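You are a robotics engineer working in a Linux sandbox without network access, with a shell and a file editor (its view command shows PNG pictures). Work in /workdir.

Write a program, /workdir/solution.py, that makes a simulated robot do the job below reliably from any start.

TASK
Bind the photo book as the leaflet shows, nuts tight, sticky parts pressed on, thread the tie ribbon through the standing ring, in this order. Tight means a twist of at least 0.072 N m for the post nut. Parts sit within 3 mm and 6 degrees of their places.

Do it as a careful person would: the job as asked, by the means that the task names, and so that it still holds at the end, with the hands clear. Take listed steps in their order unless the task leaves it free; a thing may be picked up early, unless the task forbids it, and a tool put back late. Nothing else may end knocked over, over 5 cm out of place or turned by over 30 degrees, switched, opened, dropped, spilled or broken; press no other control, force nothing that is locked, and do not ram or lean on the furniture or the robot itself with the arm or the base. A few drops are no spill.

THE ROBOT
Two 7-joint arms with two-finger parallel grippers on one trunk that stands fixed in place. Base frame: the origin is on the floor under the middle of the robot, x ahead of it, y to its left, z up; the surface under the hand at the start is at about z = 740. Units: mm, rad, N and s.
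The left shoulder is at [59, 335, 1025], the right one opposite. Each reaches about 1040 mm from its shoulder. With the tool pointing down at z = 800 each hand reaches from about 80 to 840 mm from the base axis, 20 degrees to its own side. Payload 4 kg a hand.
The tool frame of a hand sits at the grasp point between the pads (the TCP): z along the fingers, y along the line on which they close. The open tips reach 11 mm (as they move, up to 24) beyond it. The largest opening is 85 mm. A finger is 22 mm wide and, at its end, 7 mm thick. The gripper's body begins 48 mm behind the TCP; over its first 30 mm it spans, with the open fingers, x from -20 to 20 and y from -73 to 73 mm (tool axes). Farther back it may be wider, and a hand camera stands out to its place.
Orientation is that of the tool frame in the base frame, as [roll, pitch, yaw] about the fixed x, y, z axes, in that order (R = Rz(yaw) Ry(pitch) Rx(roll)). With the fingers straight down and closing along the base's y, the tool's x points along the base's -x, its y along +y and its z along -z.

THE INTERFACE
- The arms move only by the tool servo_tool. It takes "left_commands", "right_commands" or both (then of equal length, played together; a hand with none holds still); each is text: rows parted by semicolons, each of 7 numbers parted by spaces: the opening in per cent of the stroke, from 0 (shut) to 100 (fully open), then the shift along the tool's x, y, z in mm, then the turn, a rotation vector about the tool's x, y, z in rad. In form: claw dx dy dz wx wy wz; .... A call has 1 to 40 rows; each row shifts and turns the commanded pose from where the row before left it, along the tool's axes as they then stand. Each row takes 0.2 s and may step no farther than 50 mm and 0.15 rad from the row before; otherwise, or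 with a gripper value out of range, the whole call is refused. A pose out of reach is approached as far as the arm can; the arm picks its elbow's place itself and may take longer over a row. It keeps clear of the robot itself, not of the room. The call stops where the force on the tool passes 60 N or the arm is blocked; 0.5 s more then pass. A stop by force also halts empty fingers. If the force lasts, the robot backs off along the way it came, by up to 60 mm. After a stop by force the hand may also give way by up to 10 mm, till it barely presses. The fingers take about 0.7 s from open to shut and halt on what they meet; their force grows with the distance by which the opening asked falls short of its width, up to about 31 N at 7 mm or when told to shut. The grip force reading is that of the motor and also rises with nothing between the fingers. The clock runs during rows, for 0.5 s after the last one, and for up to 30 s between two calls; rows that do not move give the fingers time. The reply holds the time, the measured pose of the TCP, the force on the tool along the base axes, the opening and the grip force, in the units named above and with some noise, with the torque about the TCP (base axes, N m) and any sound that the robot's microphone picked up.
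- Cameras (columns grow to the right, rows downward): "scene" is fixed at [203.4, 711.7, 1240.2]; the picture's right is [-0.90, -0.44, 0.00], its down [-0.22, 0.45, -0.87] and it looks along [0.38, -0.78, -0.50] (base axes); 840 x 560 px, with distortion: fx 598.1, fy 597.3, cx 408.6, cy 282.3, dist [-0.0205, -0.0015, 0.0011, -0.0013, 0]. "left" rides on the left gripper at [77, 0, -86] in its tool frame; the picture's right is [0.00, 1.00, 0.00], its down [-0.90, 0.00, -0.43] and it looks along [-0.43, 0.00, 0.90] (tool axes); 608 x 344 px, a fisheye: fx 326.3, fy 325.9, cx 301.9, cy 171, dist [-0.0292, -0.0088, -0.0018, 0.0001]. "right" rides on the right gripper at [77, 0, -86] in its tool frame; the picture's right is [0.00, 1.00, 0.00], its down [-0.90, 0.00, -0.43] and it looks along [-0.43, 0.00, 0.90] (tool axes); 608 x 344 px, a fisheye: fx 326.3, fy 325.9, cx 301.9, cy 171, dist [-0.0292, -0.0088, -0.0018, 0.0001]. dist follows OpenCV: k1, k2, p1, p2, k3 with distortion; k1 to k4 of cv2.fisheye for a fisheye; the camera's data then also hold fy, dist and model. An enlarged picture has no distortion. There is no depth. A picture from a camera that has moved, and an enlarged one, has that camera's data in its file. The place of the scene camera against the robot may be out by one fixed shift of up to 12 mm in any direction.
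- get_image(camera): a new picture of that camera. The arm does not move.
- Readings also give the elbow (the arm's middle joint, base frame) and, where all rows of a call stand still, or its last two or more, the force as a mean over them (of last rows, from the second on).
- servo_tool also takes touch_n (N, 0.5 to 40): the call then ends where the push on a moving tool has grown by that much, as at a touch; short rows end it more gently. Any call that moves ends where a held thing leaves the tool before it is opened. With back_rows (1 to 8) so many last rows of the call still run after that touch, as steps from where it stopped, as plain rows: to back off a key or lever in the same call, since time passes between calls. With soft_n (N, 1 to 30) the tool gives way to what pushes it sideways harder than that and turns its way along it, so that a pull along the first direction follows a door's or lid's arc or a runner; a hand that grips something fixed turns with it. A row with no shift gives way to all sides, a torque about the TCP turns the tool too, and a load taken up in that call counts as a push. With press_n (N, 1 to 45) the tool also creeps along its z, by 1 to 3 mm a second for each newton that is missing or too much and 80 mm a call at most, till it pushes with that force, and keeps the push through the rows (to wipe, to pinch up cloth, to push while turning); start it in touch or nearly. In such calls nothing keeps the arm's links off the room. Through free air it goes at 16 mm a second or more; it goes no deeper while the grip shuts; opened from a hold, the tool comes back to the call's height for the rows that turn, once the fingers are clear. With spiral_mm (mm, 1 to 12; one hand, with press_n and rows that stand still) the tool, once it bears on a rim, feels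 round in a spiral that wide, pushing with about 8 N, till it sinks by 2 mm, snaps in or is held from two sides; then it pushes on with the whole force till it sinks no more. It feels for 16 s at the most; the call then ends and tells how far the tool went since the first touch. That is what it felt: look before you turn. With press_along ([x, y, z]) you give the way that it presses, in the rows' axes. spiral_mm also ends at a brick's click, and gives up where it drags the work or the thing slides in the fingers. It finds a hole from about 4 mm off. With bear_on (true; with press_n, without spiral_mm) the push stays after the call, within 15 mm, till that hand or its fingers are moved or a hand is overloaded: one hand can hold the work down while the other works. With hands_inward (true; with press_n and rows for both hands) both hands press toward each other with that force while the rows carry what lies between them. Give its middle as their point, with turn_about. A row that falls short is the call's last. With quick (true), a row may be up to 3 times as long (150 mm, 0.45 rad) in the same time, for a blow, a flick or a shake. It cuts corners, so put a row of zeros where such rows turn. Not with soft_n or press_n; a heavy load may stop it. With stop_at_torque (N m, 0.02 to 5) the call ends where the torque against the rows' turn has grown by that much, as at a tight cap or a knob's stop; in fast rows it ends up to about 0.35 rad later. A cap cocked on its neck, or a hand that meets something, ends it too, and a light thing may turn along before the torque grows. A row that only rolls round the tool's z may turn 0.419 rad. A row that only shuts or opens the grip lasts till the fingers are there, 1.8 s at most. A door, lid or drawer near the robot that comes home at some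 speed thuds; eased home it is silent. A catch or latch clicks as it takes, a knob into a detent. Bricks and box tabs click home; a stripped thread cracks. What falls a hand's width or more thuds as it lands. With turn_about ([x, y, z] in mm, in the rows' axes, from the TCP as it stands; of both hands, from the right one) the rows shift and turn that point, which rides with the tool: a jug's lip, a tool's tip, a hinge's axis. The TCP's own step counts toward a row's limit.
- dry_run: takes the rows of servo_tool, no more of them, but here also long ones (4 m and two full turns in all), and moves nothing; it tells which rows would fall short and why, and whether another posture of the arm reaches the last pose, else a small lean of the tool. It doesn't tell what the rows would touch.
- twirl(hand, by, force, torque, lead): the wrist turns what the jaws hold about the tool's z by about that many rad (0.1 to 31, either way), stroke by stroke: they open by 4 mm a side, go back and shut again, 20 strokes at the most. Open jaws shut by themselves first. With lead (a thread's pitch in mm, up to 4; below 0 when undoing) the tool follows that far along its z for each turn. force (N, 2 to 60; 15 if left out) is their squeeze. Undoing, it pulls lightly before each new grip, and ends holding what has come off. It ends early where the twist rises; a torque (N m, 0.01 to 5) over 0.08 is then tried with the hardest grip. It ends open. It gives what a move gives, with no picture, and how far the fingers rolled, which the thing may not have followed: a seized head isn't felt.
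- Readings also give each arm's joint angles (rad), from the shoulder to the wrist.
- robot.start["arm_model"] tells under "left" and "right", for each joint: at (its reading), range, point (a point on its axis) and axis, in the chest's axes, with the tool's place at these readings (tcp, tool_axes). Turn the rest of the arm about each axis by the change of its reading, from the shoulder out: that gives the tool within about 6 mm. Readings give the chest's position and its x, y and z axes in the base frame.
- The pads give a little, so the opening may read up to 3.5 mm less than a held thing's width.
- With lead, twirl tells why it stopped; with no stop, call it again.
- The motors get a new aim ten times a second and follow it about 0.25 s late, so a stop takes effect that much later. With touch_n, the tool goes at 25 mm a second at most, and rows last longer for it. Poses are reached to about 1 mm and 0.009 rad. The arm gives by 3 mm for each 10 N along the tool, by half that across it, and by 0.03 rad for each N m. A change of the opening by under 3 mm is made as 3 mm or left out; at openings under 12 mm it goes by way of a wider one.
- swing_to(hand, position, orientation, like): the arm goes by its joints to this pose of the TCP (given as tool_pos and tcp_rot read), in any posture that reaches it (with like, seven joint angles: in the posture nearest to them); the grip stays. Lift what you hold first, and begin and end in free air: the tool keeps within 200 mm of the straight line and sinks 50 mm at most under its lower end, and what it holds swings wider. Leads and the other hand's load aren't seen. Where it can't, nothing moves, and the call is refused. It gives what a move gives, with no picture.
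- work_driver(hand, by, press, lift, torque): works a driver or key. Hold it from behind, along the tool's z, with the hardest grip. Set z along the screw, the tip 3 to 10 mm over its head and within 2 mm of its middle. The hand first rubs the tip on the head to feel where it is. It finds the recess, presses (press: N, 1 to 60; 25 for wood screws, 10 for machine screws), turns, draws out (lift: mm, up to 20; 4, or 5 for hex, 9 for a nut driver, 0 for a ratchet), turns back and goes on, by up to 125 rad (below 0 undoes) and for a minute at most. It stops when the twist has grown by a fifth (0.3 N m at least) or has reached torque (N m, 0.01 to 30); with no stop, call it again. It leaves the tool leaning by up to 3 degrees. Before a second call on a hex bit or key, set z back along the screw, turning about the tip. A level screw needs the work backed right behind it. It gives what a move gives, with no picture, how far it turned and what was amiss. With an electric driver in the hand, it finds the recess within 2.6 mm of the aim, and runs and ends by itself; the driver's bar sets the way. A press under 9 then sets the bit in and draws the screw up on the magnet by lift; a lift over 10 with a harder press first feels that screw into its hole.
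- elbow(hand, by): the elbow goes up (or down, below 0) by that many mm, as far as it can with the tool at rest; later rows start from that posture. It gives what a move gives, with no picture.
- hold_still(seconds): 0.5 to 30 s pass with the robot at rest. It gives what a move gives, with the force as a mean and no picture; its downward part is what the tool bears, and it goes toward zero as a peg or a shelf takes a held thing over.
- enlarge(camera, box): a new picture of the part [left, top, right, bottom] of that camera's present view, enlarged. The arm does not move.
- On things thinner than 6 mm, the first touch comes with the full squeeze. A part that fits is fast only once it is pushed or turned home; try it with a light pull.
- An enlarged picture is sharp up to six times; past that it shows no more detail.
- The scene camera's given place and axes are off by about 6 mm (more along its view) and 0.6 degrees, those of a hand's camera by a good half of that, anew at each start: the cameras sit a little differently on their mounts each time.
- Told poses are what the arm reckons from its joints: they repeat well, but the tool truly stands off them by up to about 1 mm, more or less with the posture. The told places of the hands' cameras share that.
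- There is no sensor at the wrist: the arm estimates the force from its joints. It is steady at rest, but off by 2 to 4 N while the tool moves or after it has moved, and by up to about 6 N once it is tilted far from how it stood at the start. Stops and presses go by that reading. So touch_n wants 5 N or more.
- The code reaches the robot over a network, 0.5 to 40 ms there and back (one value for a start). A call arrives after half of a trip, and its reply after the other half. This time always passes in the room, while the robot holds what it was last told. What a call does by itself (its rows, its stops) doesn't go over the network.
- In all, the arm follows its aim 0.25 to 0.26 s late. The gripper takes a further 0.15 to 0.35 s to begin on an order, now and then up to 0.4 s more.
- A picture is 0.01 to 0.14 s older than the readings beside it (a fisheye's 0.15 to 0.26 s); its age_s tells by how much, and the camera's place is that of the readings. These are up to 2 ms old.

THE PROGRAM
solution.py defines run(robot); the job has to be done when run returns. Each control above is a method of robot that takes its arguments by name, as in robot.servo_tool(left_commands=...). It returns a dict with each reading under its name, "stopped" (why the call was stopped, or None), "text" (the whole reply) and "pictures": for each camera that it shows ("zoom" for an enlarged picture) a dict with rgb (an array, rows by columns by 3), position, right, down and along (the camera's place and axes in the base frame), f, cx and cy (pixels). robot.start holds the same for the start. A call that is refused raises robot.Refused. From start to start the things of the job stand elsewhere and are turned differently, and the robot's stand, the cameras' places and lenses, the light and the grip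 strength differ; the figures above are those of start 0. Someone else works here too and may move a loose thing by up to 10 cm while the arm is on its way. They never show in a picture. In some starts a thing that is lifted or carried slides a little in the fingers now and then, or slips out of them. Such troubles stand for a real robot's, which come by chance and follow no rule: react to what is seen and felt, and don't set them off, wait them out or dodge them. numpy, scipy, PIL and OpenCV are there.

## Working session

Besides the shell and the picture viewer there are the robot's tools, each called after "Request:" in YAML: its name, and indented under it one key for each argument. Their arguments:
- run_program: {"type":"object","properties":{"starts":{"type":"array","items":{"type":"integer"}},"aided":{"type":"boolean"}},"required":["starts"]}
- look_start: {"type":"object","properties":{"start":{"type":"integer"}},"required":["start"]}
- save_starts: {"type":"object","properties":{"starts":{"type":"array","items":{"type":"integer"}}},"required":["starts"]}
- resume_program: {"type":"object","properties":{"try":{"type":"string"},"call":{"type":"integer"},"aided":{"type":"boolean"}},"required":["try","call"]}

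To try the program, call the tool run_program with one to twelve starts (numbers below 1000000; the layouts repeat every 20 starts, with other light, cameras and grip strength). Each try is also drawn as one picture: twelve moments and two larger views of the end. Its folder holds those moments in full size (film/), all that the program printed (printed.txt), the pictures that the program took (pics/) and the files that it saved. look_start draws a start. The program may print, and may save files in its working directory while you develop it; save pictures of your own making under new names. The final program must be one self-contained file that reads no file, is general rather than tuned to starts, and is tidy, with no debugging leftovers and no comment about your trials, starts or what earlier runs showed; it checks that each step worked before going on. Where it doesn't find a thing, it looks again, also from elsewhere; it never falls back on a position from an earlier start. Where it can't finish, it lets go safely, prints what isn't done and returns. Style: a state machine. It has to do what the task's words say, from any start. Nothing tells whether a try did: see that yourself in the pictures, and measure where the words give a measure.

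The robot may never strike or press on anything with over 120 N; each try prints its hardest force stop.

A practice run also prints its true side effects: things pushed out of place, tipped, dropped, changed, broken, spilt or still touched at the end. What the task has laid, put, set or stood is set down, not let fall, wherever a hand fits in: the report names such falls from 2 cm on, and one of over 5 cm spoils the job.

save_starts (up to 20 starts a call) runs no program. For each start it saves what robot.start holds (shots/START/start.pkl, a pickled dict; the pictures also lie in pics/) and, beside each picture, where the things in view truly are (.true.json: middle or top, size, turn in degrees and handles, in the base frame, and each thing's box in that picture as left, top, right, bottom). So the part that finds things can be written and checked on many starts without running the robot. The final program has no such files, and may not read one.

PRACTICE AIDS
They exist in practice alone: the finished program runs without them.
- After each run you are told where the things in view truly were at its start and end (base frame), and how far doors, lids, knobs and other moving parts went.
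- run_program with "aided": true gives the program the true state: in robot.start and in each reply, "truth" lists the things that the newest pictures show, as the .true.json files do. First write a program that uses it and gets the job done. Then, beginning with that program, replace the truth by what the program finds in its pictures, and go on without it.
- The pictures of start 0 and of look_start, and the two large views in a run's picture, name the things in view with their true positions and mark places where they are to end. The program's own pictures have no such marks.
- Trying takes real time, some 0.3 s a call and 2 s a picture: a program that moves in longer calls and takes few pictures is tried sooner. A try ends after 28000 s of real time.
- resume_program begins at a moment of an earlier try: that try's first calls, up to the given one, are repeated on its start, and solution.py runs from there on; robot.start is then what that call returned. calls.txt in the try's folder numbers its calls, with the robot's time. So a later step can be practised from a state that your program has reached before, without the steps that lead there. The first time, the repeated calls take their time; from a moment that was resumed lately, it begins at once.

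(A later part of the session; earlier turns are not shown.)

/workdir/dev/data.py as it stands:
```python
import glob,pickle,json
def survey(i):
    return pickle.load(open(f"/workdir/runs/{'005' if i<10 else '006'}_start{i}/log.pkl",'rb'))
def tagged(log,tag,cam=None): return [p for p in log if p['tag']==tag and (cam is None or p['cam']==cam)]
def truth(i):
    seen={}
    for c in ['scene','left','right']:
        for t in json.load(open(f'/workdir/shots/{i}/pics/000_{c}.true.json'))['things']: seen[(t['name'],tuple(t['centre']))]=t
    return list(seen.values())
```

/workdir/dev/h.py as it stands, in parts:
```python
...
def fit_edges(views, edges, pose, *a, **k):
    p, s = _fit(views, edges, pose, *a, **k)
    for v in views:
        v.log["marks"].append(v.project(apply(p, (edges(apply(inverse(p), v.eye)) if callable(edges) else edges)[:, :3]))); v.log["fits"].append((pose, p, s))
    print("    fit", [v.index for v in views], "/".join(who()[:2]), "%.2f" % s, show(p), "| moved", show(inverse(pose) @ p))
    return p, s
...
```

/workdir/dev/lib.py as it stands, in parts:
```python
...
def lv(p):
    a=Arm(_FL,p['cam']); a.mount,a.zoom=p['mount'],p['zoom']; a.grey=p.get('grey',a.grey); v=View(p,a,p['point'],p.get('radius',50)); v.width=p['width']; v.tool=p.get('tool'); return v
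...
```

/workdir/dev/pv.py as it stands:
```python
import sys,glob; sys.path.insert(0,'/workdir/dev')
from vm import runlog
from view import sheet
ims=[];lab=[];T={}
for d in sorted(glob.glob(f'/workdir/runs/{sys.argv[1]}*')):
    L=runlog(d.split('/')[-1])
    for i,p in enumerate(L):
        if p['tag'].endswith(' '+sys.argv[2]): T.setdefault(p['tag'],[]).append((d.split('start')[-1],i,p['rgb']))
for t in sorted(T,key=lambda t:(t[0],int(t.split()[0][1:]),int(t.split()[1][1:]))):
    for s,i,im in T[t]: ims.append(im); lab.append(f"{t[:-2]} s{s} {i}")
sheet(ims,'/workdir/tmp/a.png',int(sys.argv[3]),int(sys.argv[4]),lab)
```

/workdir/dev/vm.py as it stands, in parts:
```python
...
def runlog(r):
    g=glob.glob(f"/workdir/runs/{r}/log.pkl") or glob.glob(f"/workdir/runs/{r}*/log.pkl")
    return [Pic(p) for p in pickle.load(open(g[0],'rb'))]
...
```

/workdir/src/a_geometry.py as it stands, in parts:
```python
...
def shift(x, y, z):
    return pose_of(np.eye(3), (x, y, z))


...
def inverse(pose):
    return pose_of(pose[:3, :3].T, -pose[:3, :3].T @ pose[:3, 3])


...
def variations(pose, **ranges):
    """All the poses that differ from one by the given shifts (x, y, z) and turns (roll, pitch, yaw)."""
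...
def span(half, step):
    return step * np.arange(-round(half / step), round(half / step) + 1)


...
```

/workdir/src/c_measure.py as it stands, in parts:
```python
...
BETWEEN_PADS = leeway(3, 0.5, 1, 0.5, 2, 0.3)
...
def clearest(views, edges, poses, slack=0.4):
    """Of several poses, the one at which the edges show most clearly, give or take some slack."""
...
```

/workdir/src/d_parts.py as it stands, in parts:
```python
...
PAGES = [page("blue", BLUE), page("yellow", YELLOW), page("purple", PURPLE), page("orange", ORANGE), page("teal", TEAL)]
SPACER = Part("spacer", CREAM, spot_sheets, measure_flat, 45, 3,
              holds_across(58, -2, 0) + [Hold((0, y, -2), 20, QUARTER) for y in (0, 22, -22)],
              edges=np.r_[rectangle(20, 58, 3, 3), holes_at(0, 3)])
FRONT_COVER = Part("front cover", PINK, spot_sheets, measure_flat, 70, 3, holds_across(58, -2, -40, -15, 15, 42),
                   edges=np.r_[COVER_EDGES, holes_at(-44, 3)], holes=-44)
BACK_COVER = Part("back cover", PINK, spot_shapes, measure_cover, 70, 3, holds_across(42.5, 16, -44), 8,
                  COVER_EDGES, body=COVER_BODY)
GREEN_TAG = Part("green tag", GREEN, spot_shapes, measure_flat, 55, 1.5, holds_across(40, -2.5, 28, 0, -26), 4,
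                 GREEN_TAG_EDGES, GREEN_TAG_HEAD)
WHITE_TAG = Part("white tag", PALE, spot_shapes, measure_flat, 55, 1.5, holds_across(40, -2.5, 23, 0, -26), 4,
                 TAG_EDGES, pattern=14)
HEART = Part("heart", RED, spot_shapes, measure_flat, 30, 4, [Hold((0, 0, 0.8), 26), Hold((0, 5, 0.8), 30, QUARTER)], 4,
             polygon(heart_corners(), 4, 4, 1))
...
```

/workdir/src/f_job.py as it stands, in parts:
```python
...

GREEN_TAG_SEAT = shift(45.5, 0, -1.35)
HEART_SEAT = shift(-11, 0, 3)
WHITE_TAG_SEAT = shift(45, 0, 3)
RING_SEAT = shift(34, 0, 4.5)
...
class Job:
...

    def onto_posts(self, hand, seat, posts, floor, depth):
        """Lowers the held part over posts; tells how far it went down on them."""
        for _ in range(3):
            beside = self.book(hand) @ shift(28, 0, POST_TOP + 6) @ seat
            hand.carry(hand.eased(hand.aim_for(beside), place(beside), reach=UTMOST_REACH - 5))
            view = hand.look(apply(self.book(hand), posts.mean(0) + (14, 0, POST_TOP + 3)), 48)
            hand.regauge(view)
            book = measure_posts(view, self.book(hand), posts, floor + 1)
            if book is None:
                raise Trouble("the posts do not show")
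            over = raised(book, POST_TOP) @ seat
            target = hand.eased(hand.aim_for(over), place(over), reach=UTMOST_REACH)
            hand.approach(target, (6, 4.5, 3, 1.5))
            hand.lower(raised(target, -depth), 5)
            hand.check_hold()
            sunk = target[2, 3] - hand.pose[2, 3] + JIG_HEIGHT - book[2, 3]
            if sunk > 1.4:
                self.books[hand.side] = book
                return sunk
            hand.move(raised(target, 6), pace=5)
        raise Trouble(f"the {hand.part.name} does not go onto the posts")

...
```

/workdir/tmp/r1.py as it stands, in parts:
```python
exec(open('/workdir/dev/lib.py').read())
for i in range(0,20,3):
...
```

Request:
run_program:
  starts: [1,12,19,13,14]

```text
start 1: the program ran to its end; ended at 176 s after 69 calls; force stops 0; side effects: none; picture: runs/048_start1/film.png
truly, at the start (base frame, mm): green cover tag middle [436.0, -399.0, 755.0], turned -89.0 degrees; back cover middle [389.0, -205.0, 774.0], turned -174.0 degrees; blue photo page middle [470.0, 166.0, 756.0], turned -91.0 degrees; spacer strip middle [515.0, -214.0, 755.0], turned -89.0 degrees; yellow photo page middle [550.0, 298.0, 756.0], turned -88.0 degrees; spacer strip middle [516.0, -262.0, 755.0], turned -89.0 degrees; purple photo page middle [387.0, 164.0, 756.0], turned -87.0 degrees; spacer strip middle [517.0, -310.0, 755.0], turned -89.0 degrees; orange photo page middle [553.0, 168.0, 756.0], turned -90.0 degrees; spacer strip middle [518.0, -358.0, 755.0], turned -89.0 degrees; teal photo page middle [384.0, 294.0, 756.0], turned -88.0 degrees; spacer strip middle [519.0, -406.0, 755.0], turned -89.0 degrees; front cover middle [467.0, 296.0, 755.0], turned -89.0 degrees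; white cover tag middle [349.0, -229.0, 755.0], turned -89.0 degrees; heart sticker middle [352.0, -306.0, 756.0], turned -89.0 degrees; standing ring middle [468.0, -274.0, 759.0], turned 125.0 degrees
truly, at the end (base frame, mm): green cover tag middle [436.0, -399.0, 755.0], turned -89.0 degrees; back cover middle [389.0, -205.0, 774.0], turned -174.0 degrees; blue photo page middle [470.0, 166.0, 756.0], turned -91.0 degrees; spacer strip middle [515.0, -214.0, 755.0], turned -89.0 degrees; yellow photo page middle [550.0, 298.0, 756.0], turned -88.0 degrees; spacer strip middle [516.0, -262.0, 755.0], turned -89.0 degrees; purple photo page middle [387.0, 164.0, 756.0], turned -87.0 degrees; spacer strip middle [517.0, -310.0, 755.0], turned -89.0 degrees; orange photo page middle [553.0, 168.0, 756.0], turned -90.0 degrees; spacer strip middle [518.0, -358.0, 755.0], turned -89.0 degrees; teal photo page middle [384.0, 294.0, 756.0], turned -88.0 degrees; spacer strip middle [519.0, -406.0, 755.0], turned -89.0 degrees; front cover middle [467.0, 296.0, 755.0], turned -89.0 degrees; white cover tag middle [349.0, -229.0, 755.0], turned -89.0 degrees; heart sticker middle [352.0, -306.0, 756.0], turned -89.0 degrees; standing ring middle [468.0, -274.0, 759.0], turned 125.0 degrees

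start 12: the program ran to its end; ended at 181 s after 85 calls; force stops 0; side effects: none; picture: runs/048_start12/film.png
truly, at the start (base frame, mm): green cover tag middle [398.0, -376.0, 755.0], turned -87.0 degrees; back cover middle [391.0, -221.0, 773.0], turned -87.0 degrees; blue photo page middle [400.0, 190.0, 756.0], turned -90.0 degrees; spacer strip middle [473.0, -190.0, 755.0], turned -87.0 degrees; yellow photo page middle [478.0, 323.0, 756.0], turned -87.0 degrees; spacer strip middle [475.0, -238.0, 755.0], turned -87.0 degrees; purple photo page middle [318.0, 187.0, 756.0], turned -86.0 degrees; spacer strip middle [477.0, -285.0, 755.0], turned -87.0 degrees; orange photo page middle [483.0, 193.0, 756.0], turned -89.0 degrees; spacer strip middle [479.0, -333.0, 755.0], turned -87.0 degrees; teal photo page middle [313.0, 317.0, 756.0], turned -87.0 degrees; spacer strip middle [481.0, -381.0, 755.0], turned -87.0 degrees; front cover middle [396.0, 320.0, 755.0], turned -88.0 degrees; white cover tag middle [308.0, -208.0, 755.0], turned -87.0 degrees; heart sticker middle [312.0, -285.0, 756.0], turned -87.0 degrees; standing ring middle [350.0, -398.0, 756.0], turned -14.0 degrees
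truly, at the end (base frame, mm): green cover tag middle [398.0, -376.0, 755.0], turned -87.0 degrees; back cover middle [391.0, -221.0, 773.0], turned -87.0 degrees; blue photo page middle [400.0, 190.0, 756.0], turned -90.0 degrees; spacer strip middle [473.0, -190.0, 755.0], turned -87.0 degrees; yellow photo page middle [478.0, 323.0, 756.0], turned -87.0 degrees; spacer strip middle [475.0, -238.0, 755.0], turned -87.0 degrees; purple photo page middle [318.0, 187.0, 756.0], turned -86.0 degrees; spacer strip middle [477.0, -285.0, 755.0], turned -87.0 degrees; orange photo page middle [483.0, 193.0, 756.0], turned -89.0 degrees; spacer strip middle [479.0, -333.0, 755.0], turned -87.0 degrees; teal photo page middle [313.0, 317.0, 756.0], turned -87.0 degrees; spacer strip middle [481.0, -381.0, 755.0], turned -87.0 degrees; front cover middle [396.0, 320.0, 755.0], turned -88.0 degrees; white cover tag middle [308.0, -208.0, 755.0], turned -87.0 degrees; heart sticker middle [312.0, -285.0, 756.0], turned -87.0 degrees; standing ring middle [350.0, -398.0, 756.0], turned -14.0 degrees

start 19: the program ran to its end; ended at 326 s after 157 calls; force stops 0; side effects: none; picture: runs/048_start19/film.png
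truly, at the start (base frame, mm): green cover tag middle [452.0, -387.0, 755.0], turned -90.0 degrees; back cover middle [423.0, -228.0, 774.0], turned 69.0 degrees; blue photo page middle [473.0, 193.0, 756.0], turned -88.0 degrees; spacer strip middle [535.0, -204.0, 755.0], turned -90.0 degrees; yellow photo page middle [547.0, 329.0, 756.0], turned -85.0 degrees; spacer strip middle [535.0, -252.0, 755.0], turned -90.0 degrees; purple photo page middle [390.0, 187.0, 756.0], turned -84.0 degrees; spacer strip middle [535.0, -300.0, 755.0], turned -90.0 degrees; orange photo page middle [556.0, 199.0, 756.0], turned -87.0 degrees; spacer strip middle [535.0, -348.0, 755.0], turned -90.0 degrees; teal photo page middle [381.0, 317.0, 756.0], turned -85.0 degrees; spacer strip middle [535.0, -396.0, 755.0], turned -90.0 degrees; front cover middle [464.0, 323.0, 755.0], turned -86.0 degrees; white cover tag middle [369.0, -215.0, 755.0], turned -90.0 degrees; heart sticker middle [370.0, -292.0, 756.0], turned -90.0 degrees; standing ring middle [336.0, -274.0, 755.0], turned -56.0 degrees
truly, at the end (base frame, mm): green cover tag middle [452.0, -387.0, 755.0], turned -90.0 degrees; back cover middle [423.0, -228.0, 774.0], turned 69.0 degrees; blue photo page middle [473.0, 193.0, 756.0], turned -88.0 degrees; spacer strip middle [535.0, -204.0, 755.0], turned -90.0 degrees; yellow photo page middle [547.0, 329.0, 756.0], turned -85.0 degrees; spacer strip middle [535.0, -252.0, 755.0], turned -90.0 degrees; purple photo page middle [390.0, 187.0, 756.0], turned -84.0 degrees; spacer strip middle [535.0, -300.0, 755.0], turned -90.0 degrees; orange photo page middle [556.0, 199.0, 756.0], turned -87.0 degrees; spacer strip middle [535.0, -348.0, 755.0], turned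 -90.0 degrees; teal photo page middle [381.0, 317.0, 756.0], turned -85.0 degrees; spacer strip middle [535.0, -396.0, 755.0], turned -90.0 degrees; front cover middle [464.0, 323.0, 755.0], turned -86.0 degrees; white cover tag middle [369.0, -215.0, 755.0], turned -90.0 degrees; heart sticker middle [370.0, -292.0, 756.0], turned -90.0 degrees; standing ring middle [336.0, -274.0, 755.0], turned -56.0 degrees

start 13: the program ran to its end; ended at 221 s after 127 calls; force stops 0; side effects: none; picture: runs/048_start13/film.png
truly, at the start (base frame, mm): green cover tag middle [452.0, -287.0, 755.0], turned -90.0 degrees; back cover middle [394.0, -121.0, 774.0], turned 132.0 degrees; blue photo page middle [453.0, 238.0, 756.0], turned -95.0 degrees; spacer strip middle [535.0, -104.0, 755.0], turned -90.0 degrees; yellow photo page middle [544.0, 363.0, 756.0], turned -92.0 degrees; spacer strip middle [535.0, -152.0, 755.0], turned -90.0 degrees; purple photo page middle [371.0, 243.0, 756.0], turned -91.0 degrees; spacer strip middle [535.0, -200.0, 755.0], turned -90.0 degrees; orange photo page middle [536.0, 234.0, 756.0], turned -94.0 degrees; spacer strip middle [535.0, -248.0, 755.0], turned -90.0 degrees; teal photo page middle [378.0, 373.0, 756.0], turned -92.0 degrees; spacer strip middle [535.0, -296.0, 755.0], turned -90.0 degrees; front cover middle [461.0, 368.0, 755.0], turned -93.0 degrees; white cover tag middle [369.0, -115.0, 755.0], turned -90.0 degrees; heart sticker middle [370.0, -192.0, 756.0], turned -90.0 degrees; standing ring middle [405.0, -306.0, 756.0], turned 36.0 degrees
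truly, at the end (base frame, mm): green cover tag middle [452.0, -287.0, 755.0], turned -90.0 degrees; back cover middle [394.0, -121.0, 774.0], turned 132.0 degrees; blue photo page middle [453.0, 238.0, 756.0], turned -95.0 degrees; spacer strip middle [535.0, -104.0, 755.0], turned -90.0 degrees; yellow photo page middle [544.0, 363.0, 756.0], turned -92.0 degrees; spacer strip middle [535.0, -152.0, 755.0], turned -90.0 degrees; purple photo page middle [371.0, 243.0, 756.0], turned -91.0 degrees; spacer strip middle [535.0, -200.0, 755.0], turned -90.0 degrees; orange photo page middle [536.0, 234.0, 756.0], turned -94.0 degrees; spacer strip middle [535.0, -248.0, 755.0], turned -90.0 degrees; teal photo page middle [378.0, 373.0, 756.0], turned -92.0 degrees; spacer strip middle [535.0, -296.0, 755.0], turned -90.0 degrees; front cover middle [461.0, 368.0, 755.0], turned -93.0 degrees; white cover tag middle [369.0, -115.0, 755.0], turned -90.0 degrees; heart sticker middle [370.0, -192.0, 756.0], turned -90.0 degrees; standing ring middle [405.0, -306.0, 756.0], turned 36.0 degrees

start 14: the program ran to its end; ended at 116 s after 47 calls; force stops 0; side effects: none; picture: runs/048_start14/film.png
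truly, at the start (base frame, mm): green cover tag middle [398.0, -454.0, 755.0], turned -90.0 degrees; back cover middle [306.0, -280.0, 775.0], turned -62.0 degrees; blue photo page middle [393.0, 141.0, 756.0], turned -95.0 degrees; spacer strip middle [481.0, -272.0, 755.0], turned -90.0 degrees; yellow photo page middle [482.0, 266.0, 756.0], turned -92.0 degrees; spacer strip middle [481.0, -320.0, 755.0], turned -90.0 degrees; purple photo page middle [310.0, 145.0, 756.0], turned -91.0 degrees; spacer strip middle [481.0, -368.0, 755.0], turned -90.0 degrees; orange photo page middle [476.0, 137.0, 756.0], turned -94.0 degrees; spacer strip middle [481.0, -416.0, 755.0], turned -90.0 degrees; teal photo page middle [317.0, 275.0, 756.0], turned -92.0 degrees; spacer strip middle [481.0, -464.0, 755.0], turned -90.0 degrees; front cover middle [399.0, 271.0, 755.0], turned -93.0 degrees; white cover tag middle [315.0, -282.0, 755.0], turned -90.0 degrees; heart sticker middle [316.0, -359.0, 756.0], turned -90.0 degrees; standing ring middle [391.0, -271.0, 761.0], turned -160.0 degrees
truly, at the end (base frame, mm): green cover tag middle [398.0, -454.0, 755.0], turned -90.0 degrees; back cover middle [306.0, -280.0, 775.0], turned -62.0 degrees; blue photo page middle [393.0, 141.0, 756.0], turned -95.0 degrees; spacer strip middle [481.0, -272.0, 755.0], turned -90.0 degrees; yellow photo page middle [482.0, 266.0, 756.0], turned -92.0 degrees; spacer strip middle [481.0, -320.0, 755.0], turned -90.0 degrees; purple photo page middle [310.0, 145.0, 756.0], turned -91.0 degrees; spacer strip middle [481.0, -368.0, 755.0], turned -90.0 degrees; orange photo page middle [476.0, 137.0, 756.0], turned -94.0 degrees; spacer strip middle [481.0, -416.0, 755.0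], turned -90.0 degrees; teal photo page middle [317.0, 275.0, 756.0], turned -92.0 degrees; spacer strip middle [481.0, -464.0, 755.0], turned -90.0 degrees; front cover middle [399.0, 271.0, 755.0], turned -93.0 degrees; white cover tag middle [315.0, -282.0, 755.0], turned -90.0 degrees; heart sticker middle [316.0, -359.0, 756.0], turned -90.0 degrees; standing ring middle [391.0, -271.0, 761.0], turned -160.0 degrees
```

```bash
cd /workdir; grep -E "TROUBLE|no ends|reach|Error" runs/048*/out.txt | cut -c1-150 | head; python dev/pv.py 048 b 10 190
```

```text
runs/048_start1/out.txt:no ends
runs/048_start12/out.txt:    SHORT play/go/move right hand out of reach, approached as far as the arm can: row 8 (row 8: joint 7 at its end (1 is at t
runs/048_start12/out.txt:TROUBLE the right arm does not reach its goal
runs/048_start12/out.txt:    SHORT play/go/move right hand out of reach, approached as far as the arm can: row 8 (row 8: joint 7 at its end (1 is at t
runs/048_start12/out.txt:TROUBLE the right arm does not reach its goal
runs/048_start12/out.txt:    SHORT play/go right hand out of reach, approached as far as the arm can: row 1 (row 1: joint 7 at its end (1 is at the sh
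runs/048_start12/out.txt:no ends
runs/048_start13/out.txt:    SHORT play/go/move left hand out of reach, approached as far as the arm can: row 7 (row 7: joint 7 at its end (1 is at th
runs/048_start13/out.txt:TROUBLE the left arm does not reach its goal
runs/048_start13/out.txt:    SHORT play/go left hand out of reach, approached as far as the arm can: row 1 (row 1: joint 7 at its end (1 is at the sho
```

View /workdir/tmp/a.png

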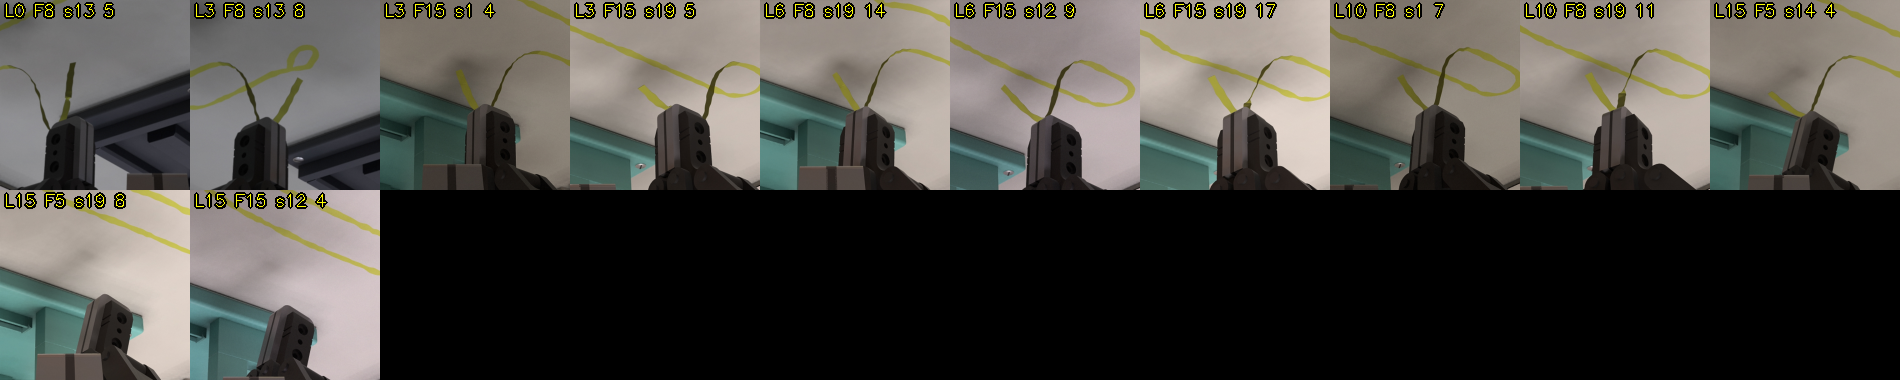

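```bash
cd /workdir && python dev/pv.py 047 a 11 170 && cp tmp/a.png tmp/b.png && python dev/pv.py 048 a 12 160 && python - <<'E'
import cv2,numpy as np
a,b=cv2.imread('tmp/b.png'),cv2.imread('tmp/a.png')
w=max(a.shape[1],b.shape[1]); p=lambda x:np.pad(x,((0,0),(0,w-x.shape[1]),(0,0)))
cv2.imwrite('tmp/a.png',np.vstack([p(a),p(b)]))
E
grep -E "ends|pressed|shut" runs/048_start19/out.txt | cut -c1-130 | head -9;  grep -E "ends|pressed|shut" runs/048_start12/out.txt | cut -c1-130 | head -5
```

```text
    ends 2 ['[659.6 -29.7 740. ] rpy [  0.   0. 179.]', '[649.1 -62.6 740. ] rpy [   0.    0. -180.]']
    ends 3 ['[659.6 -29.7 740. ] rpy [   0.     0.  -179.9]', '[649.1 -62.6 740. ] rpy [  0.    0.  179.7]']
    pressed right t 72.5 17:10:22 [669.8 -30.  764.8] F [-2.4, -2.4, 15.5] w 15.6 g 0.8
    shut right t 75.0 17:10:26 [670.9 -29.9 764.4] F [-0.3, -2.1, 14.4] w 0.0 g 21.4
    ends 6 ['[649.1 -62.6 740. ] rpy [  0.    0.  179.9]', '[656.6 -28.9 740. ] rpy [  0.    0.  162.2]']
    pressed right t 121.7 17:11:16 [654.3 -61.6 766. ] F [-2.9, -1.2, 6.7] w 15.2 g 0.2
    shut right t 124.6 17:11:20 [655.2 -62.4 765.8] F [0.6, -0.5, 5.3] w 0.0 g 20.9
    ends 9 ['[648.  -62.6 740. ] rpy [  0.    0.  167.4]', '[656.6 -28.9 740. ] rpy [  0.    0.  162.7]']
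    pressed right t 168.4 17:11:49 [663.7 -30.7 765.6] F [-0.2, -0.1, 7.7] w 15.2 g 0.3
    ends 2 ['[604.4 -57.  740. ] rpy [   0.    0. -179.]', '[613.5 -26.1 740. ] rpy [   0.     0.  -179.5]']
    pressed right t 63.3 17:09:53 [608.7 -56.7 766.7] F [-7.3, -2.5, 13.6] w 15.1 g 0.5
    shut right t 65.8 17:09:56 [611.4 -56.2 766.5] F [-4.4, -1.8, 13.9] w 0.0 g 21.0
    ends 5 ['[603.7 -53.4 740. ] rpy [  0.    0.  171.4]']
    ends 6 ['[603.6 -53.9 740. ] rpy [  0.    0.  171.1]', '[615.  -26.8 740. ] rpy [  0.    0.  179.9]']
```

View /workdir/tmp/a.png

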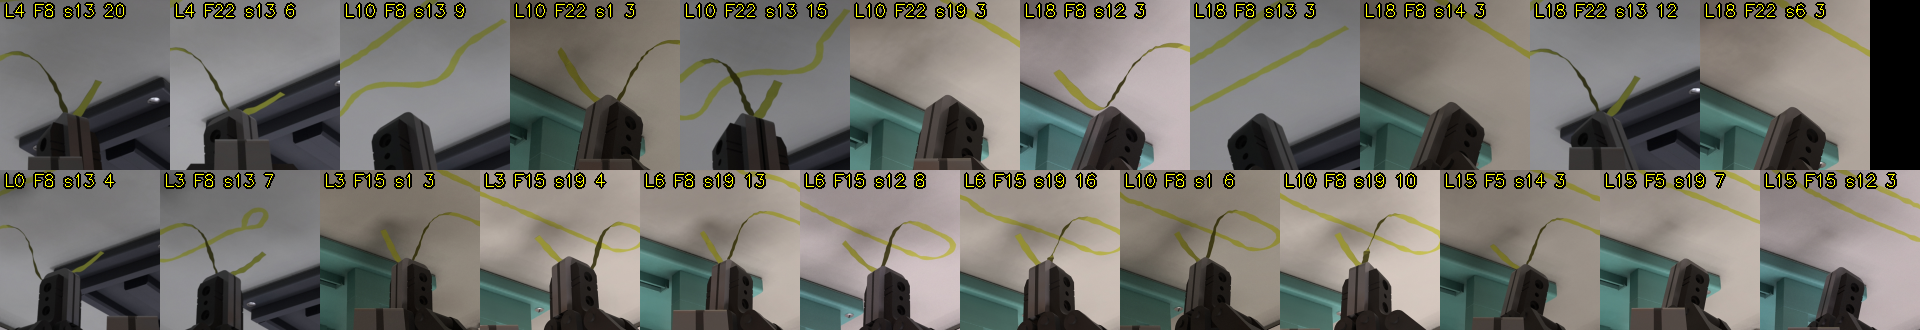

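```bash
cd /workdir
grep -h -B3 "regauge/put_between" runs/046_start*/out.txt | grep -E "regauge" | cut -c1-170; python dev/vm.py 046_start8 4 450 30 38 46 54; grep -n "def clearest" -A22 src/c_measure.py; grep -n "BACK_COVER\b" src/d_parts.py | cut -c1-260; grep -n "def cover_edges" -A10 src/*.py
```

```text
    fit [30] regauge/put_between_guides 0.88 [534.8 -45.3 810.3] rpy [  0.2   0.2 -90.4] | moved [ 0.2 -0.1  0. ] rpy [0.  0.  0.1]
    fit [30] regauge/put_between_guides 0.91 [486.4 -44.7 809.7] rpy [  0.1   0.1 -90. ] | moved [0.6 0.4 0.3] rpy [ 0.   0.1 -0.2]
    fit [30] regauge/put_between_guides 0.88 [485.7 -96.1 810.9] rpy [  0.1   0.  -90.1] | moved [0.9 0.2 0.4] rpy [ 0.  -0.1 -0.2]
    fit [30] regauge/put_between_guides 0.71 [685.7 -45.8 808.8] rpy [  0.1  -1.5 -90.3] | moved [ 0.7  0.6 -1.8] rpy [ 0.2 -1.2 -0. ]
    fit [30] regauge/put_between_guides 0.90 [584.4  55.8 810.9] rpy [  0.3  -0.1 -90.4] | moved [-0.1  0.   0.1] rpy [-0.  -0.1  0. ]
    fit [30] regauge/put_between_guides 0.57 [684.4  59.2 809.3] rpy [  0.1  -1.4 -89.9] | moved [ 0.2 -0.4 -0.7] rpy [-0.  -1.5 -0.1]
    fit [38] regauge/put_between_guides 0.63 [684.8  59.1 809.6] rpy [  0.   -1.  -89.9] | moved [ 0.1 -0.3 -0.4] rpy [-0.  -1.2  0.1]
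    fit [46] regauge/put_between_guides 0.60 [685.6  58.8 810.1] rpy [  0.2  -1.8 -89.7] | moved [ 0.2  0.2 -0.5] rpy [ 0.  -1.9  0.2]
    fit [54] regauge/put_between_guides 0.62 [685.5  58.7 809.6] rpy [  0.1  -2.3 -89.6] | moved [ 0.4  0.2 -0.6] rpy [ 0.  -2.2  0.2]
234:def clearest(views, edges, poses, slack=0.4):
235-    """Of several poses, the one at which the edges show most clearly, give or take some slack."""
236-    scores = np.zeros(len(poses))
237-    for view in views:
238-        rows = edges(apply(inverse(poses[len(poses) // 2]), view.eye)) if callable(edges) else edges
239-        axes = poses[:, :3, :3].transpose(0, 2, 1)
240-        points, across = rows[:, :3] @ axes + poses[:, None, :3, 3], rows[:, 3:6] @ axes
241-        before, beyond = view.sample(points - slack * across), view.sample(points + slack * across)
242-        change = beyond - before
243-        contrast = np.linalg.norm(change - 0.5 * change.mean(2, keepdims=True), axis=2) / (before.mean(2) + beyond.mean(2) + 60)
244-        scores += (contrast / (contrast + 0.06) * view.shows(points)).mean(1)
245-    return poses[scores.argmax()]
246-
247-
248-def best_cover(view, mask, edges, poses, slack):
249-    """Of several poses, the one at which a mask best fills the edges and ends at them, and how well."""
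250-    probes = np.r_[edges[:, :3] - slack * edges[:, 3:6], edges[:, :3] + slack * edges[:, 3:6]]
251-    points = probes @ poses[:, :3, :3].transpose(0, 2, 1) + poses[:, None, :3, 3]
252-    inside, outside = np.split(view.sample(points, cv2.GaussianBlur(mask, (0, 0), 2)), 2, 1)
253-    scores = (inside - outside).mean(1)
254-    return poses[scores.argmax()], scores.max()
255-
256-
265:BACK_COVER = Part("back cover", PINK, spot_shapes, measure_cover, 70, 3, holds_across(42.5, 16, -44), 8,
```

View /workdir/tmp/a.png

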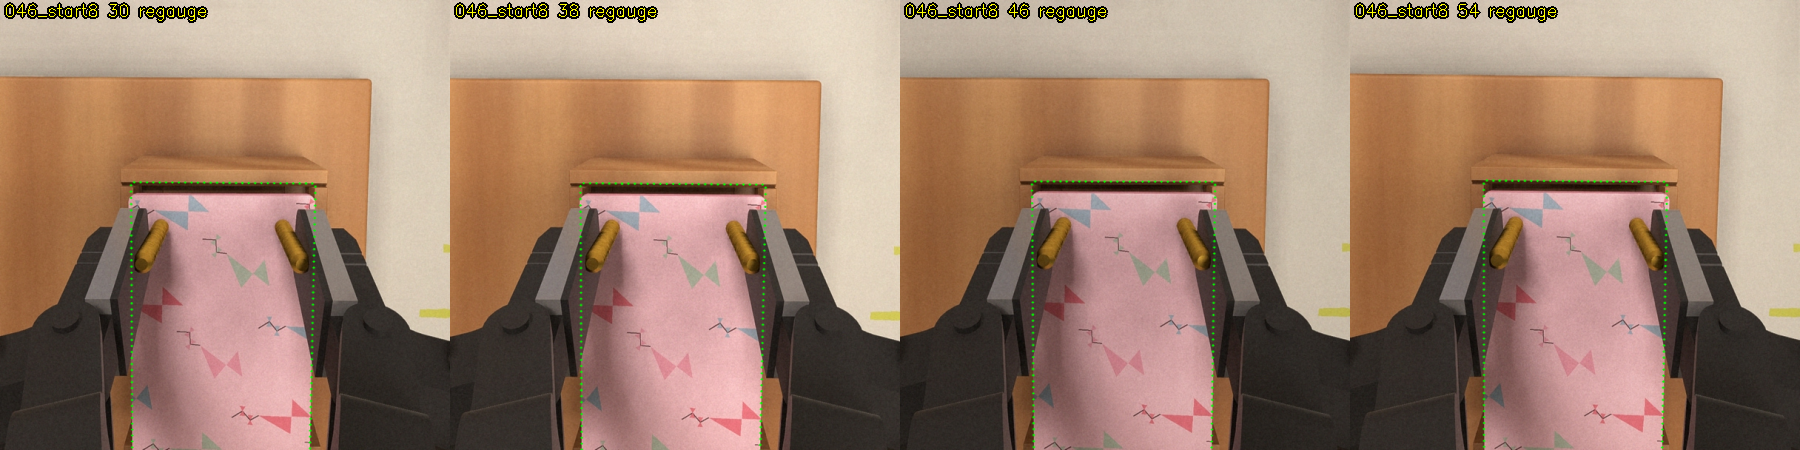

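```bash
cd /workdir && cat > tmp/g1.py <<'E'
exec(open('/workdir/dev/lib.py').read())
parts=[BACK_COVER,GREEN_TAG,WHITE_TAG,HEART,SPACER,FRONT_COVER]+PAGES[:1]
byname={'BACK_COVER':[BACK_COVER],'GREEN_TAG':[GREEN_TAG],'WHITE_TAG':[WHITE_TAG],'HEART':[HEART],'SHEET':[SPACER,FRONT_COVER,PAGES[0]]}
n=0
for d in sorted(glob.glob('/workdir/runs/04[2-6]*')):
    if not os.path.exists(d+'/log.pkl'): continue
    L=runlog(d.split('/')[-1])
    for i,p in enumerate(L):
        if p['tag'] not in ('regauge','onto_posts') or not p['fits'] or p['state'] not in byname: continue
        c=[q for q in byname[p['state']] if len(q.edges)==len(p['marks'][0])]
        if not c: continue
        part=c[0]; v=lv(p); g=p['fits'][0][0]
        if '046_start8' in d: g=g@shift(3.8,0,0)
        a,sa=fit_edges([v],part.edges,g,BETWEEN_PADS,(2,1,1))
        g2=clearest([v],part.edges,variations(g,x=span(5,.5)))
        b,sb=fit_edges([v],part.edges,g2,BETWEEN_PADS,(2,1,1)); n+=1
        dx=(inverse(a)@b)[0,3]
        if abs(dx)>0.4 or sa<0.6: print(d[-11:],i,part.name,'nominal %.2f dx %.1f | clearest %.2f dx %.1f'%(sa,(inverse(g)@a)[0,3],sb,(inverse(g)@b)[0,3]))
print(n)
E
python tmp/g1.py
```

```text
/043_start4 130 heart nominal 0.57 dx 0.6 | clearest 0.45 dx 0.7
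/043_start4 144 heart nominal 0.47 dx 1.2 | clearest 0.53 dx 1.2
/043_start4 151 heart nominal 0.25 dx -0.6 | clearest 0.25 dx -0.6
/043_start4 158 heart nominal 0.31 dx -1.4 | clearest 0.31 dx -1.4
/043_start5 60 back cover nominal 0.91 dx 0.1 | clearest 0.84 dx -3.9
/043_start5 123 heart nominal 0.47 dx 0.1 | clearest 0.47 dx 0.1
/043_start5 130 heart nominal 0.57 dx 0.2 | clearest 0.57 dx 0.2
/043_start7 52 back cover nominal 0.92 dx 0.2 | clearest 0.81 dx -2.8
/043_start7 64 back cover nominal 0.90 dx 0.3 | clearest 0.87 dx -2.2
/043_start7 76 back cover nominal 0.92 dx -0.1 | clearest 0.86 dx -3.1
/043_start7 83 back cover nominal 0.92 dx 0.3 | clearest 0.82 dx -2.7
/043_start7 95 back cover nominal 0.90 dx 0.1 | clearest 0.84 dx -2.7
/046_start8 30 back cover nominal 0.63 dx 0.0 | clearest 0.57 dx -4.0
/046_start8 38 back cover nominal 0.55 dx 0.0 | clearest 0.62 dx -3.6
/046_start8 54 back cover nominal 0.56 dx 0.0 | clearest 0.63 dx -3.3
122
```

```bash
cd /workdir && sed -i 's/g2=clearest(\[v\],part.edges,variations(g,x=span(5,.5)))/g2,sc=best_cover(v,v.mask(part.tint),part.edges,variations(g,x=span(6,.5)),1.0)/; s/if abs(dx)>0.4 or sa<0.6: print(/if abs(dx)>0.4 or sa<0.6 or abs((inverse(g)@g2)[0,3])>1.2: print("%.2f %.1f"%(sc,(inverse(g)@g2)[0,3]),/' tmp/g1.py && python tmp/g1.py | head -40; python dev/vm.py 043_start4 5 360 130 137 144 151 158; sed -n 255,275p src/d_parts.py | cut -c1-200
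```

```text
0.05 -2.0 /042_start1 63 green tag nominal 0.97 dx -0.0 | clearest 0.97 dx -0.0
0.66 -4.5 /042_start1 69 back cover nominal 0.88 dx 0.4 | clearest 0.73 dx -2.6
0.03 -3.0 /042_start1 76 front cover nominal 0.99 dx 0.1 | clearest 0.69 dx -1.5
0.00 -6.0 /042_start1 86 front cover nominal 0.97 dx 0.1 | clearest 0.45 dx -8.9
0.00 -6.0 /042_start1 106 front cover nominal 0.98 dx -0.3 | clearest 0.42 dx -7.6
0.00 -6.0 /042_start1 116 front cover nominal 0.92 dx -0.2 | clearest 0.47 dx -8.7
0.05 -3.5 /042_start3 76 front cover nominal 0.99 dx -0.4 | clearest 0.56 dx -5.6
0.00 -6.0 /042_start3 86 front cover nominal 1.00 dx -0.6 | clearest 0.57 dx -5.8
0.00 -6.0 /042_start3 106 front cover nominal 1.00 dx -0.3 | clearest 0.56 dx -6.8
0.00 -6.0 /042_start3 116 front cover nominal 0.92 dx -0.4 | clearest 0.51 dx -6.3
0.03 -2.0 /042_start7 53 green tag nominal 0.98 dx -0.1 | clearest 0.97 dx -0.1
0.06 -2.5 /043_start1 48 green tag nominal 0.91 dx -0.6 | clearest 0.91 dx -0.6
0.65 -3.0 /043_start1 52 back cover nominal 0.87 dx 0.2 | clearest 0.76 dx -1.4
0.66 -4.5 /043_start1 60 back cover nominal 0.88 dx -1.2 | clearest 0.74 dx -3.9
0.63 -4.0 /043_start1 68 back cover nominal 0.88 dx -1.4 | clearest 0.73 dx -3.2
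0.04 -3.5 /043_start1 75 front cover nominal 0.96 dx 0.0 | clearest 0.59 dx -2.1
0.00 -6.0 /043_start1 83 front cover nominal 0.98 dx 0.1 | clearest 0.42 dx -8.7
0.00 -6.0 /043_start1 99 front cover nominal 0.97 dx -0.0 | clearest 0.42 dx -7.2
0.00 -6.0 /043_start1 107 front cover nominal 0.89 dx -0.1 | clearest 0.48 dx -6.6
0.02 -1.5 043_start18 48 green tag nominal 0.96 dx -0.0 | clearest 0.96 dx -0.0
0.04 -3.5 043_start18 59 front cover nominal 0.98 dx -0.4 | clearest 0.49 dx -3.3
0.00 -6.0 043_start18 67 front cover nominal 0.86 dx -0.5 | clearest 0.47 dx -8.7
0.00 -6.0 043_start18 83 front cover nominal 0.98 dx -0.2 | clearest 0.45 dx -7.6
0.00 -6.0 043_start18 91 front cover nominal 0.94 dx -0.5 | clearest 0.50 dx -7.1
0.04 -1.5 /043_start2 48 green tag nominal 0.98 dx -0.1 | clearest 0.98 dx -0.1
0.06 -4.0 /043_start2 61 front cover nominal 0.95 dx -0.1 | clearest 0.61 dx -3.5
0.00 -6.0 /043_start2 69 front cover nominal 0.98 dx -0.1 | clearest 0.61 dx -5.5
0.04 -1.5 /043_start4 44 green tag nominal 0.90 dx 0.1 | clearest 0.90 dx 0.1
0.03 -3.5 /043_start4 74 front cover nominal 0.98 dx -0.1 | clearest 0.71 dx -1.9
0.00 -6.0 /043_start4 82 front cover nominal 0.96 dx 0.5 | clearest 0.44 dx -7.5
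0.00 -6.0 /043_start4 98 front cover nominal 0.98 dx 0.3 | clearest 0.47 dx -7.3
0.00 -6.0 /043_start4 106 front cover nominal 0.86 dx -0.0 | clearest 0.55 dx -9.0
0.57 0.5 /043_start4 130 heart nominal 0.57 dx 0.6 | clearest 0.63 dx 0.7
0.61 -2.0 /043_start4 137 heart nominal 0.67 dx 0.1 | clearest 0.25 dx -2.2
0.58 1.0 /043_start4 144 heart nominal 0.47 dx 1.2 | clearest 0.53 dx 1.2
0.57 -1.5 /043_start4 151 heart nominal 0.25 dx -0.6 | clearest 0.31 dx -2.4
0.58 -2.0 /043_start4 158 heart nominal 0.31 dx -1.4 | clearest 0.25 dx -2.0
0.10 -2.0 /043_start5 56 green tag nominal 0.89 dx 0.1 | clearest 0.89 dx 0.1
0.64 -3.5 /043_start5 60 back cover nominal 0.91 dx 0.1 | clearest 0.85 dx -3.9
0.04 -3.5 /043_start5 67 front cover nominal 1.00 dx -0.0 | clearest 0.60 dx -2.5
                edges=page_edges(), holes=-44)


QUARTER = math.pi / 2
PAGES = [page("blue", BLUE), page("yellow", YELLOW), page("purple", PURPLE), page("orange", ORANGE), page("teal", TEAL)]
SPACER = Part("spacer", CREAM, spot_sheets, measure_flat, 45, 3,
              holds_across(58, -2, 0) + [Hold((0, y, -2), 20, QUARTER) for y in (0, 22, -22)],
              edges=np.r_[rectangle(20, 58, 3, 3), holes_at(0, 3)])
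FRONT_COVER = Part("front cover", PINK, spot_sheets, measure_flat, 70, 3, holds_across(58, -2, -40, -15, 15, 42),
                   edges=np.r_[COVER_EDGES, holes_at(-44, 3)], holes=-44)
BACK_COVER = Part("back cover", PINK, spot_shapes, measure_cover, 70, 3, holds_across(42.5, 16, -44), 8,
                  COVER_EDGES, body=COVER_BODY)
GREEN_TAG = Part("green tag", GREEN, spot_shapes, measure_flat, 55, 1.5, holds_across(40, -2.5, 28, 0, -26), 4,
                 GREEN_TAG_EDGES, GREEN_TAG_HEAD)
WHITE_TAG = Part("white tag", PALE, spot_shapes, measure_flat, 55, 1.5, holds_across(40, -2.5, 23, 0, -26), 4,
                 TAG_EDGES, pattern=14)
HEART = Part("heart", RED, spot_shapes, measure_flat, 30, 4, [Hold((0, 0, 0.8), 26), Hold((0, 5, 0.8), 30, QUARTER)], 4,
             polygon(heart_corners(), 4, 4, 1))
RING = Part("standing ring", BRASS, spot_brass, measure_ring, 30, 3, holds_across(2.1, 4, 0), body=RING_BODY)
NUT = Part("nut", BRASS, spot_brass, measure_nut, 22, NUT_HEIGHT, holds_across(15, 2, 0), edges=NUT_EDGES, body=NUT_BODY)
```

View /workdir/tmp/a.png

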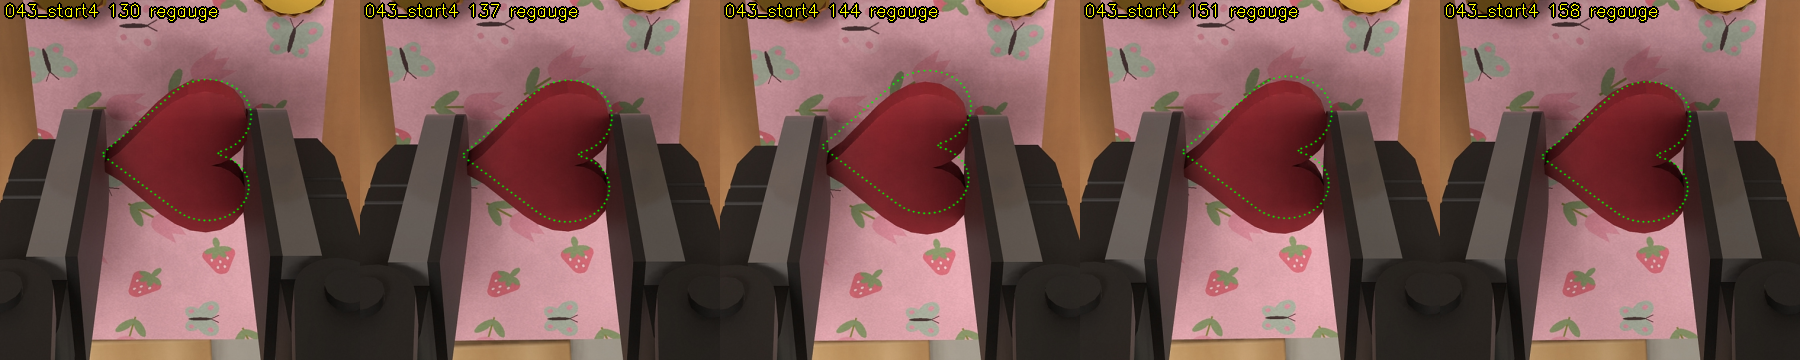

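```bash
cd /workdir && grep -n "\.edges" src/*.py | cut -c1-170; grep -n "^def polygon" -A16 src/*.py | cut -c1-170; grep -n "^def fit_edges" -A42 src/c_measure.py | cut -c1-170; awk '/HEART call/{f=1} f' runs/043_start4/out.txt | grep -E "^==|While|off|regauge" | cut -c1-150 | head -20
```

```text
src/d_parts.py:129:        pose = clearest([view], part.edges, poses, 1.5) if part.holes else poses[0]
src/d_parts.py:136:    outline = (part.edges if part.outline is None else part.outline)[::2]
src/d_parts.py:144:            yield clearest([view], part.edges[::2], poses @ inverse(middle), 1.0)
src/d_parts.py:170:    pose = clearest(views, part.edges[::3], poses @ shift(0, 0, -part.thickness), 1.5)
src/d_parts.py:171:    pose, share = fit_edges(views, part.edges, pose, ANY_WAY, (4, 3, 2, 1, 1))
src/d_parts.py:191:    pose, share = fit_edges(views, part.edges, pose, ANY_WAY, (3, 2, 1, 1))
src/d_parts.py:237:    pose, share = fit_edges([view], part.edges, pose, LYING, (3, 2, 1, 1))
src/e_hand.py:100:            pose, share = fit_edges([view], part.edges, guess, LYING_AT_ANY_HEIGHT, (4, 2, 1, 1))
src/e_hand.py:177:        guess = clearest([view], part.edges, variations(guess, x=span(5, 0.5)))
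src/e_hand.py:178:        pose, share = fit_edges([view], part.edges, guess, BETWEEN_PADS, (2, 1, 1))
src/f_job.py:198:        guess = clearest([view], part.edges, variations(goal, x=span(4, 1), y=span(4, 1), yaw=span(0.1, 0.025)), 0.7)
src/f_job.py:199:        pose, share = fit_edges([view], part.edges, guess, leeway(3, 3, 2, 2, 2, 3), (2, 1, 1, 1))
src/c_measure.py:151:def polygon(corners, z, depth, step=2.0, room=99.0):
src/c_measure.py-152-    """The edges along an anticlockwise outline of a top face."""
src/c_measure.py-153-    corners = np.c_[np.array(corners, float), np.full(len(corners), z)]
src/c_measure.py-154-    sides = []
src/c_measure.py-155-    for start, end in zip(corners, np.roll(corners, -1, 0)):
src/c_measure.py-156-        count, along = max(1, round(np.linalg.norm(end - start) / step)), unit(end - start)
src/c_measure.py-157-        points = start + np.outer((np.arange(count) + 0.5) / count, end - start)
src/c_measure.py-158-        sides.append(edge_rows(points, np.cross(along, UP), along, depth, room))
src/c_measure.py-159-    return np.concatenate(sides)
src/c_measure.py-160-
src/c_measure.py-161-
src/c_measure.py-162-def rectangle(length, width, z, depth, step=2.0, middle=(0, 0), room=99.0):
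src/c_measure.py-163-    corners = np.array([(1, 1), (-1, 1), (-1, -1), (1, -1)]) * (length / 2, width / 2) + middle
src/c_measure.py-164-    return polygon(corners, z, depth, step, room)
src/c_measure.py-165-
src/c_measure.py-166-
src/c_measure.py-167-def circle(middle, radius, inward=False, count=24, room=99.0):
220:def fit_edges(views, edges, guess, freedom=LYING, reaches=(4, 2, 1)):
221-    """Moves a pose until the edges lie on those in the pictures. Also tells the share that then does."""
222-    pose, moved = guess, np.zeros(6)
223-    for reach in reaches:
224-        rows = np.concatenate([edge_sightings(view, edges, pose, reach) for view in views])
225-        clear = rows[rows[:, 7] > 1.0]
226-        if len(clear) < 8:
227-            return pose, 0.0
228-        moved, misses = robust_solve(clear[:, :6], clear[:, 6] + clear[:, :6] @ moved, 0.1 + reach / 6,
229-                                     (0.3 + reach / 5) ** 2 / freedom ** 2)
230-        pose = guess @ nudge(moved)
231-    return pose, np.sum(abs(misses) < 0.35) / len(rows)
232-
233-
234-def clearest(views, edges, poses, slack=0.4):
235-    """Of several poses, the one at which the edges show most clearly, give or take some slack."""
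236-    scores = np.zeros(len(poses))
237-    for view in views:
238-        rows = edges(apply(inverse(poses[len(poses) // 2]), view.eye)) if callable(edges) else edges
239-        axes = poses[:, :3, :3].transpose(0, 2, 1)
240-        points, across = rows[:, :3] @ axes + poses[:, None, :3, 3], rows[:, 3:6] @ axes
241-        before, beyond = view.sample(points - slack * across), view.sample(points + slack * across)
242-        change = beyond - before
243-        contrast = np.linalg.norm(change - 0.5 * change.mean(2, keepdims=True), axis=2) / (before.mean(2) + beyond.mean(2) + 60)
244-        scores += (contrast / (contrast + 0.06) * view.shows(points)).mean(1)
245-    return poses[scores.argmax()]
246-
247-
248-def best_cover(view, mask, edges, poses, slack):
249-    """Of several poses, the one at which a mask best fills the edges and ends at them, and how well."""
250-    probes = np.r_[edges[:, :3] - slack * edges[:, 3:6], edges[:, :3] + slack * edges[:, 3:6]]
251-    points = probes @ poses[:, :3, :3].transpose(0, 2, 1) + poses[:, None, :3, 3]
252-    inside, outside = np.split(view.sample(points, cv2.GaussianBlur(mask, (0, 0), 2)), 2, 1)
253-    scores = (inside - outside).mean(1)
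254-    return poses[scores.argmax()], scores.max()
255-
256-
257-def distance_outside(view, tint):
258-    """For each pixel, how many mm it lies outside the things of a tint."""
259-    inside = ndimage.binary_fill_holes(solid(view, tint, 3.5, 3.2) > 0.5).astype(np.uint8)
260-    pixels = cv2.distanceTransform(1 - inside, cv2.DIST_L2, 5) - cv2.distanceTransform(inside, cv2.DIST_L2, 5)
261-    return cv2.GaussianBlur(np.clip(pixels, -999, 999), (0, 0), 1) * (np.linalg.norm(view.middle - view.eye) / view.focus)
262-
== 27 HEART call 847 t 1758.4 pic 127 laid 11 fail 0
    off [-0.1 -0.5 -0. ] rpy [ 0.1 -0.3 -0.2]
    fit [130] regauge/put_on_cover 0.18 [582.6 -30.7 836.4] rpy [ -0.   -0.1 -90.2] | moved [-2.  -0.4 -0.3] rpy [ 0. -0.  0.]
While sticking on the heart: the heart has shifted in the fingers.
== 28 HEART call 875 t 1801.6 pic 131 laid 11 fail 1
    fit [137] regauge/put_on_cover 0.27 [583.3 -31.  837.2] rpy [  0.3   0.1 -90.5] | moved [-2.2 -0.2 -0.3] rpy [ 0.  -0.1 -0. ]
While sticking on the heart: the heart has shifted in the fingers.
== 29 HEART call 918 t 1882.2 pic 138 laid 11 fail 2
    fit [144] regauge/put_on_cover 0.18 [582.4 -28.8 836.5] rpy [  0.3  -0.5 -90.1] | moved [-3.5 -0.4 -0.4] rpy [ 0.  -0.3  0. ]
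While sticking on the heart: the heart has shifted in the fingers.
== 30 HEART call 960 t 1962.1 pic 145 laid 11 fail 3
    fit [151] regauge/put_on_cover 0.24 [583.1 -30.2 837. ] rpy [  0.4  -0.3 -90.4] | moved [-2.6 -0.2 -0.3] rpy [ 0.  -0.2 -0. ]
While sticking on the heart: the heart has shifted in the fingers.
== 31 HEART call 1002 t 2040.0 pic 152 laid 11 fail 4
    fit [158] regauge/put_on_cover 0.22 [583.9 -31.5 836.3] rpy [  0.    0.1 -90.4] | moved [-1.9 -0.3 -0.3] rpy [ 0.  -0.1  0. ]
While sticking on the heart: the heart has shifted in the fingers.
```

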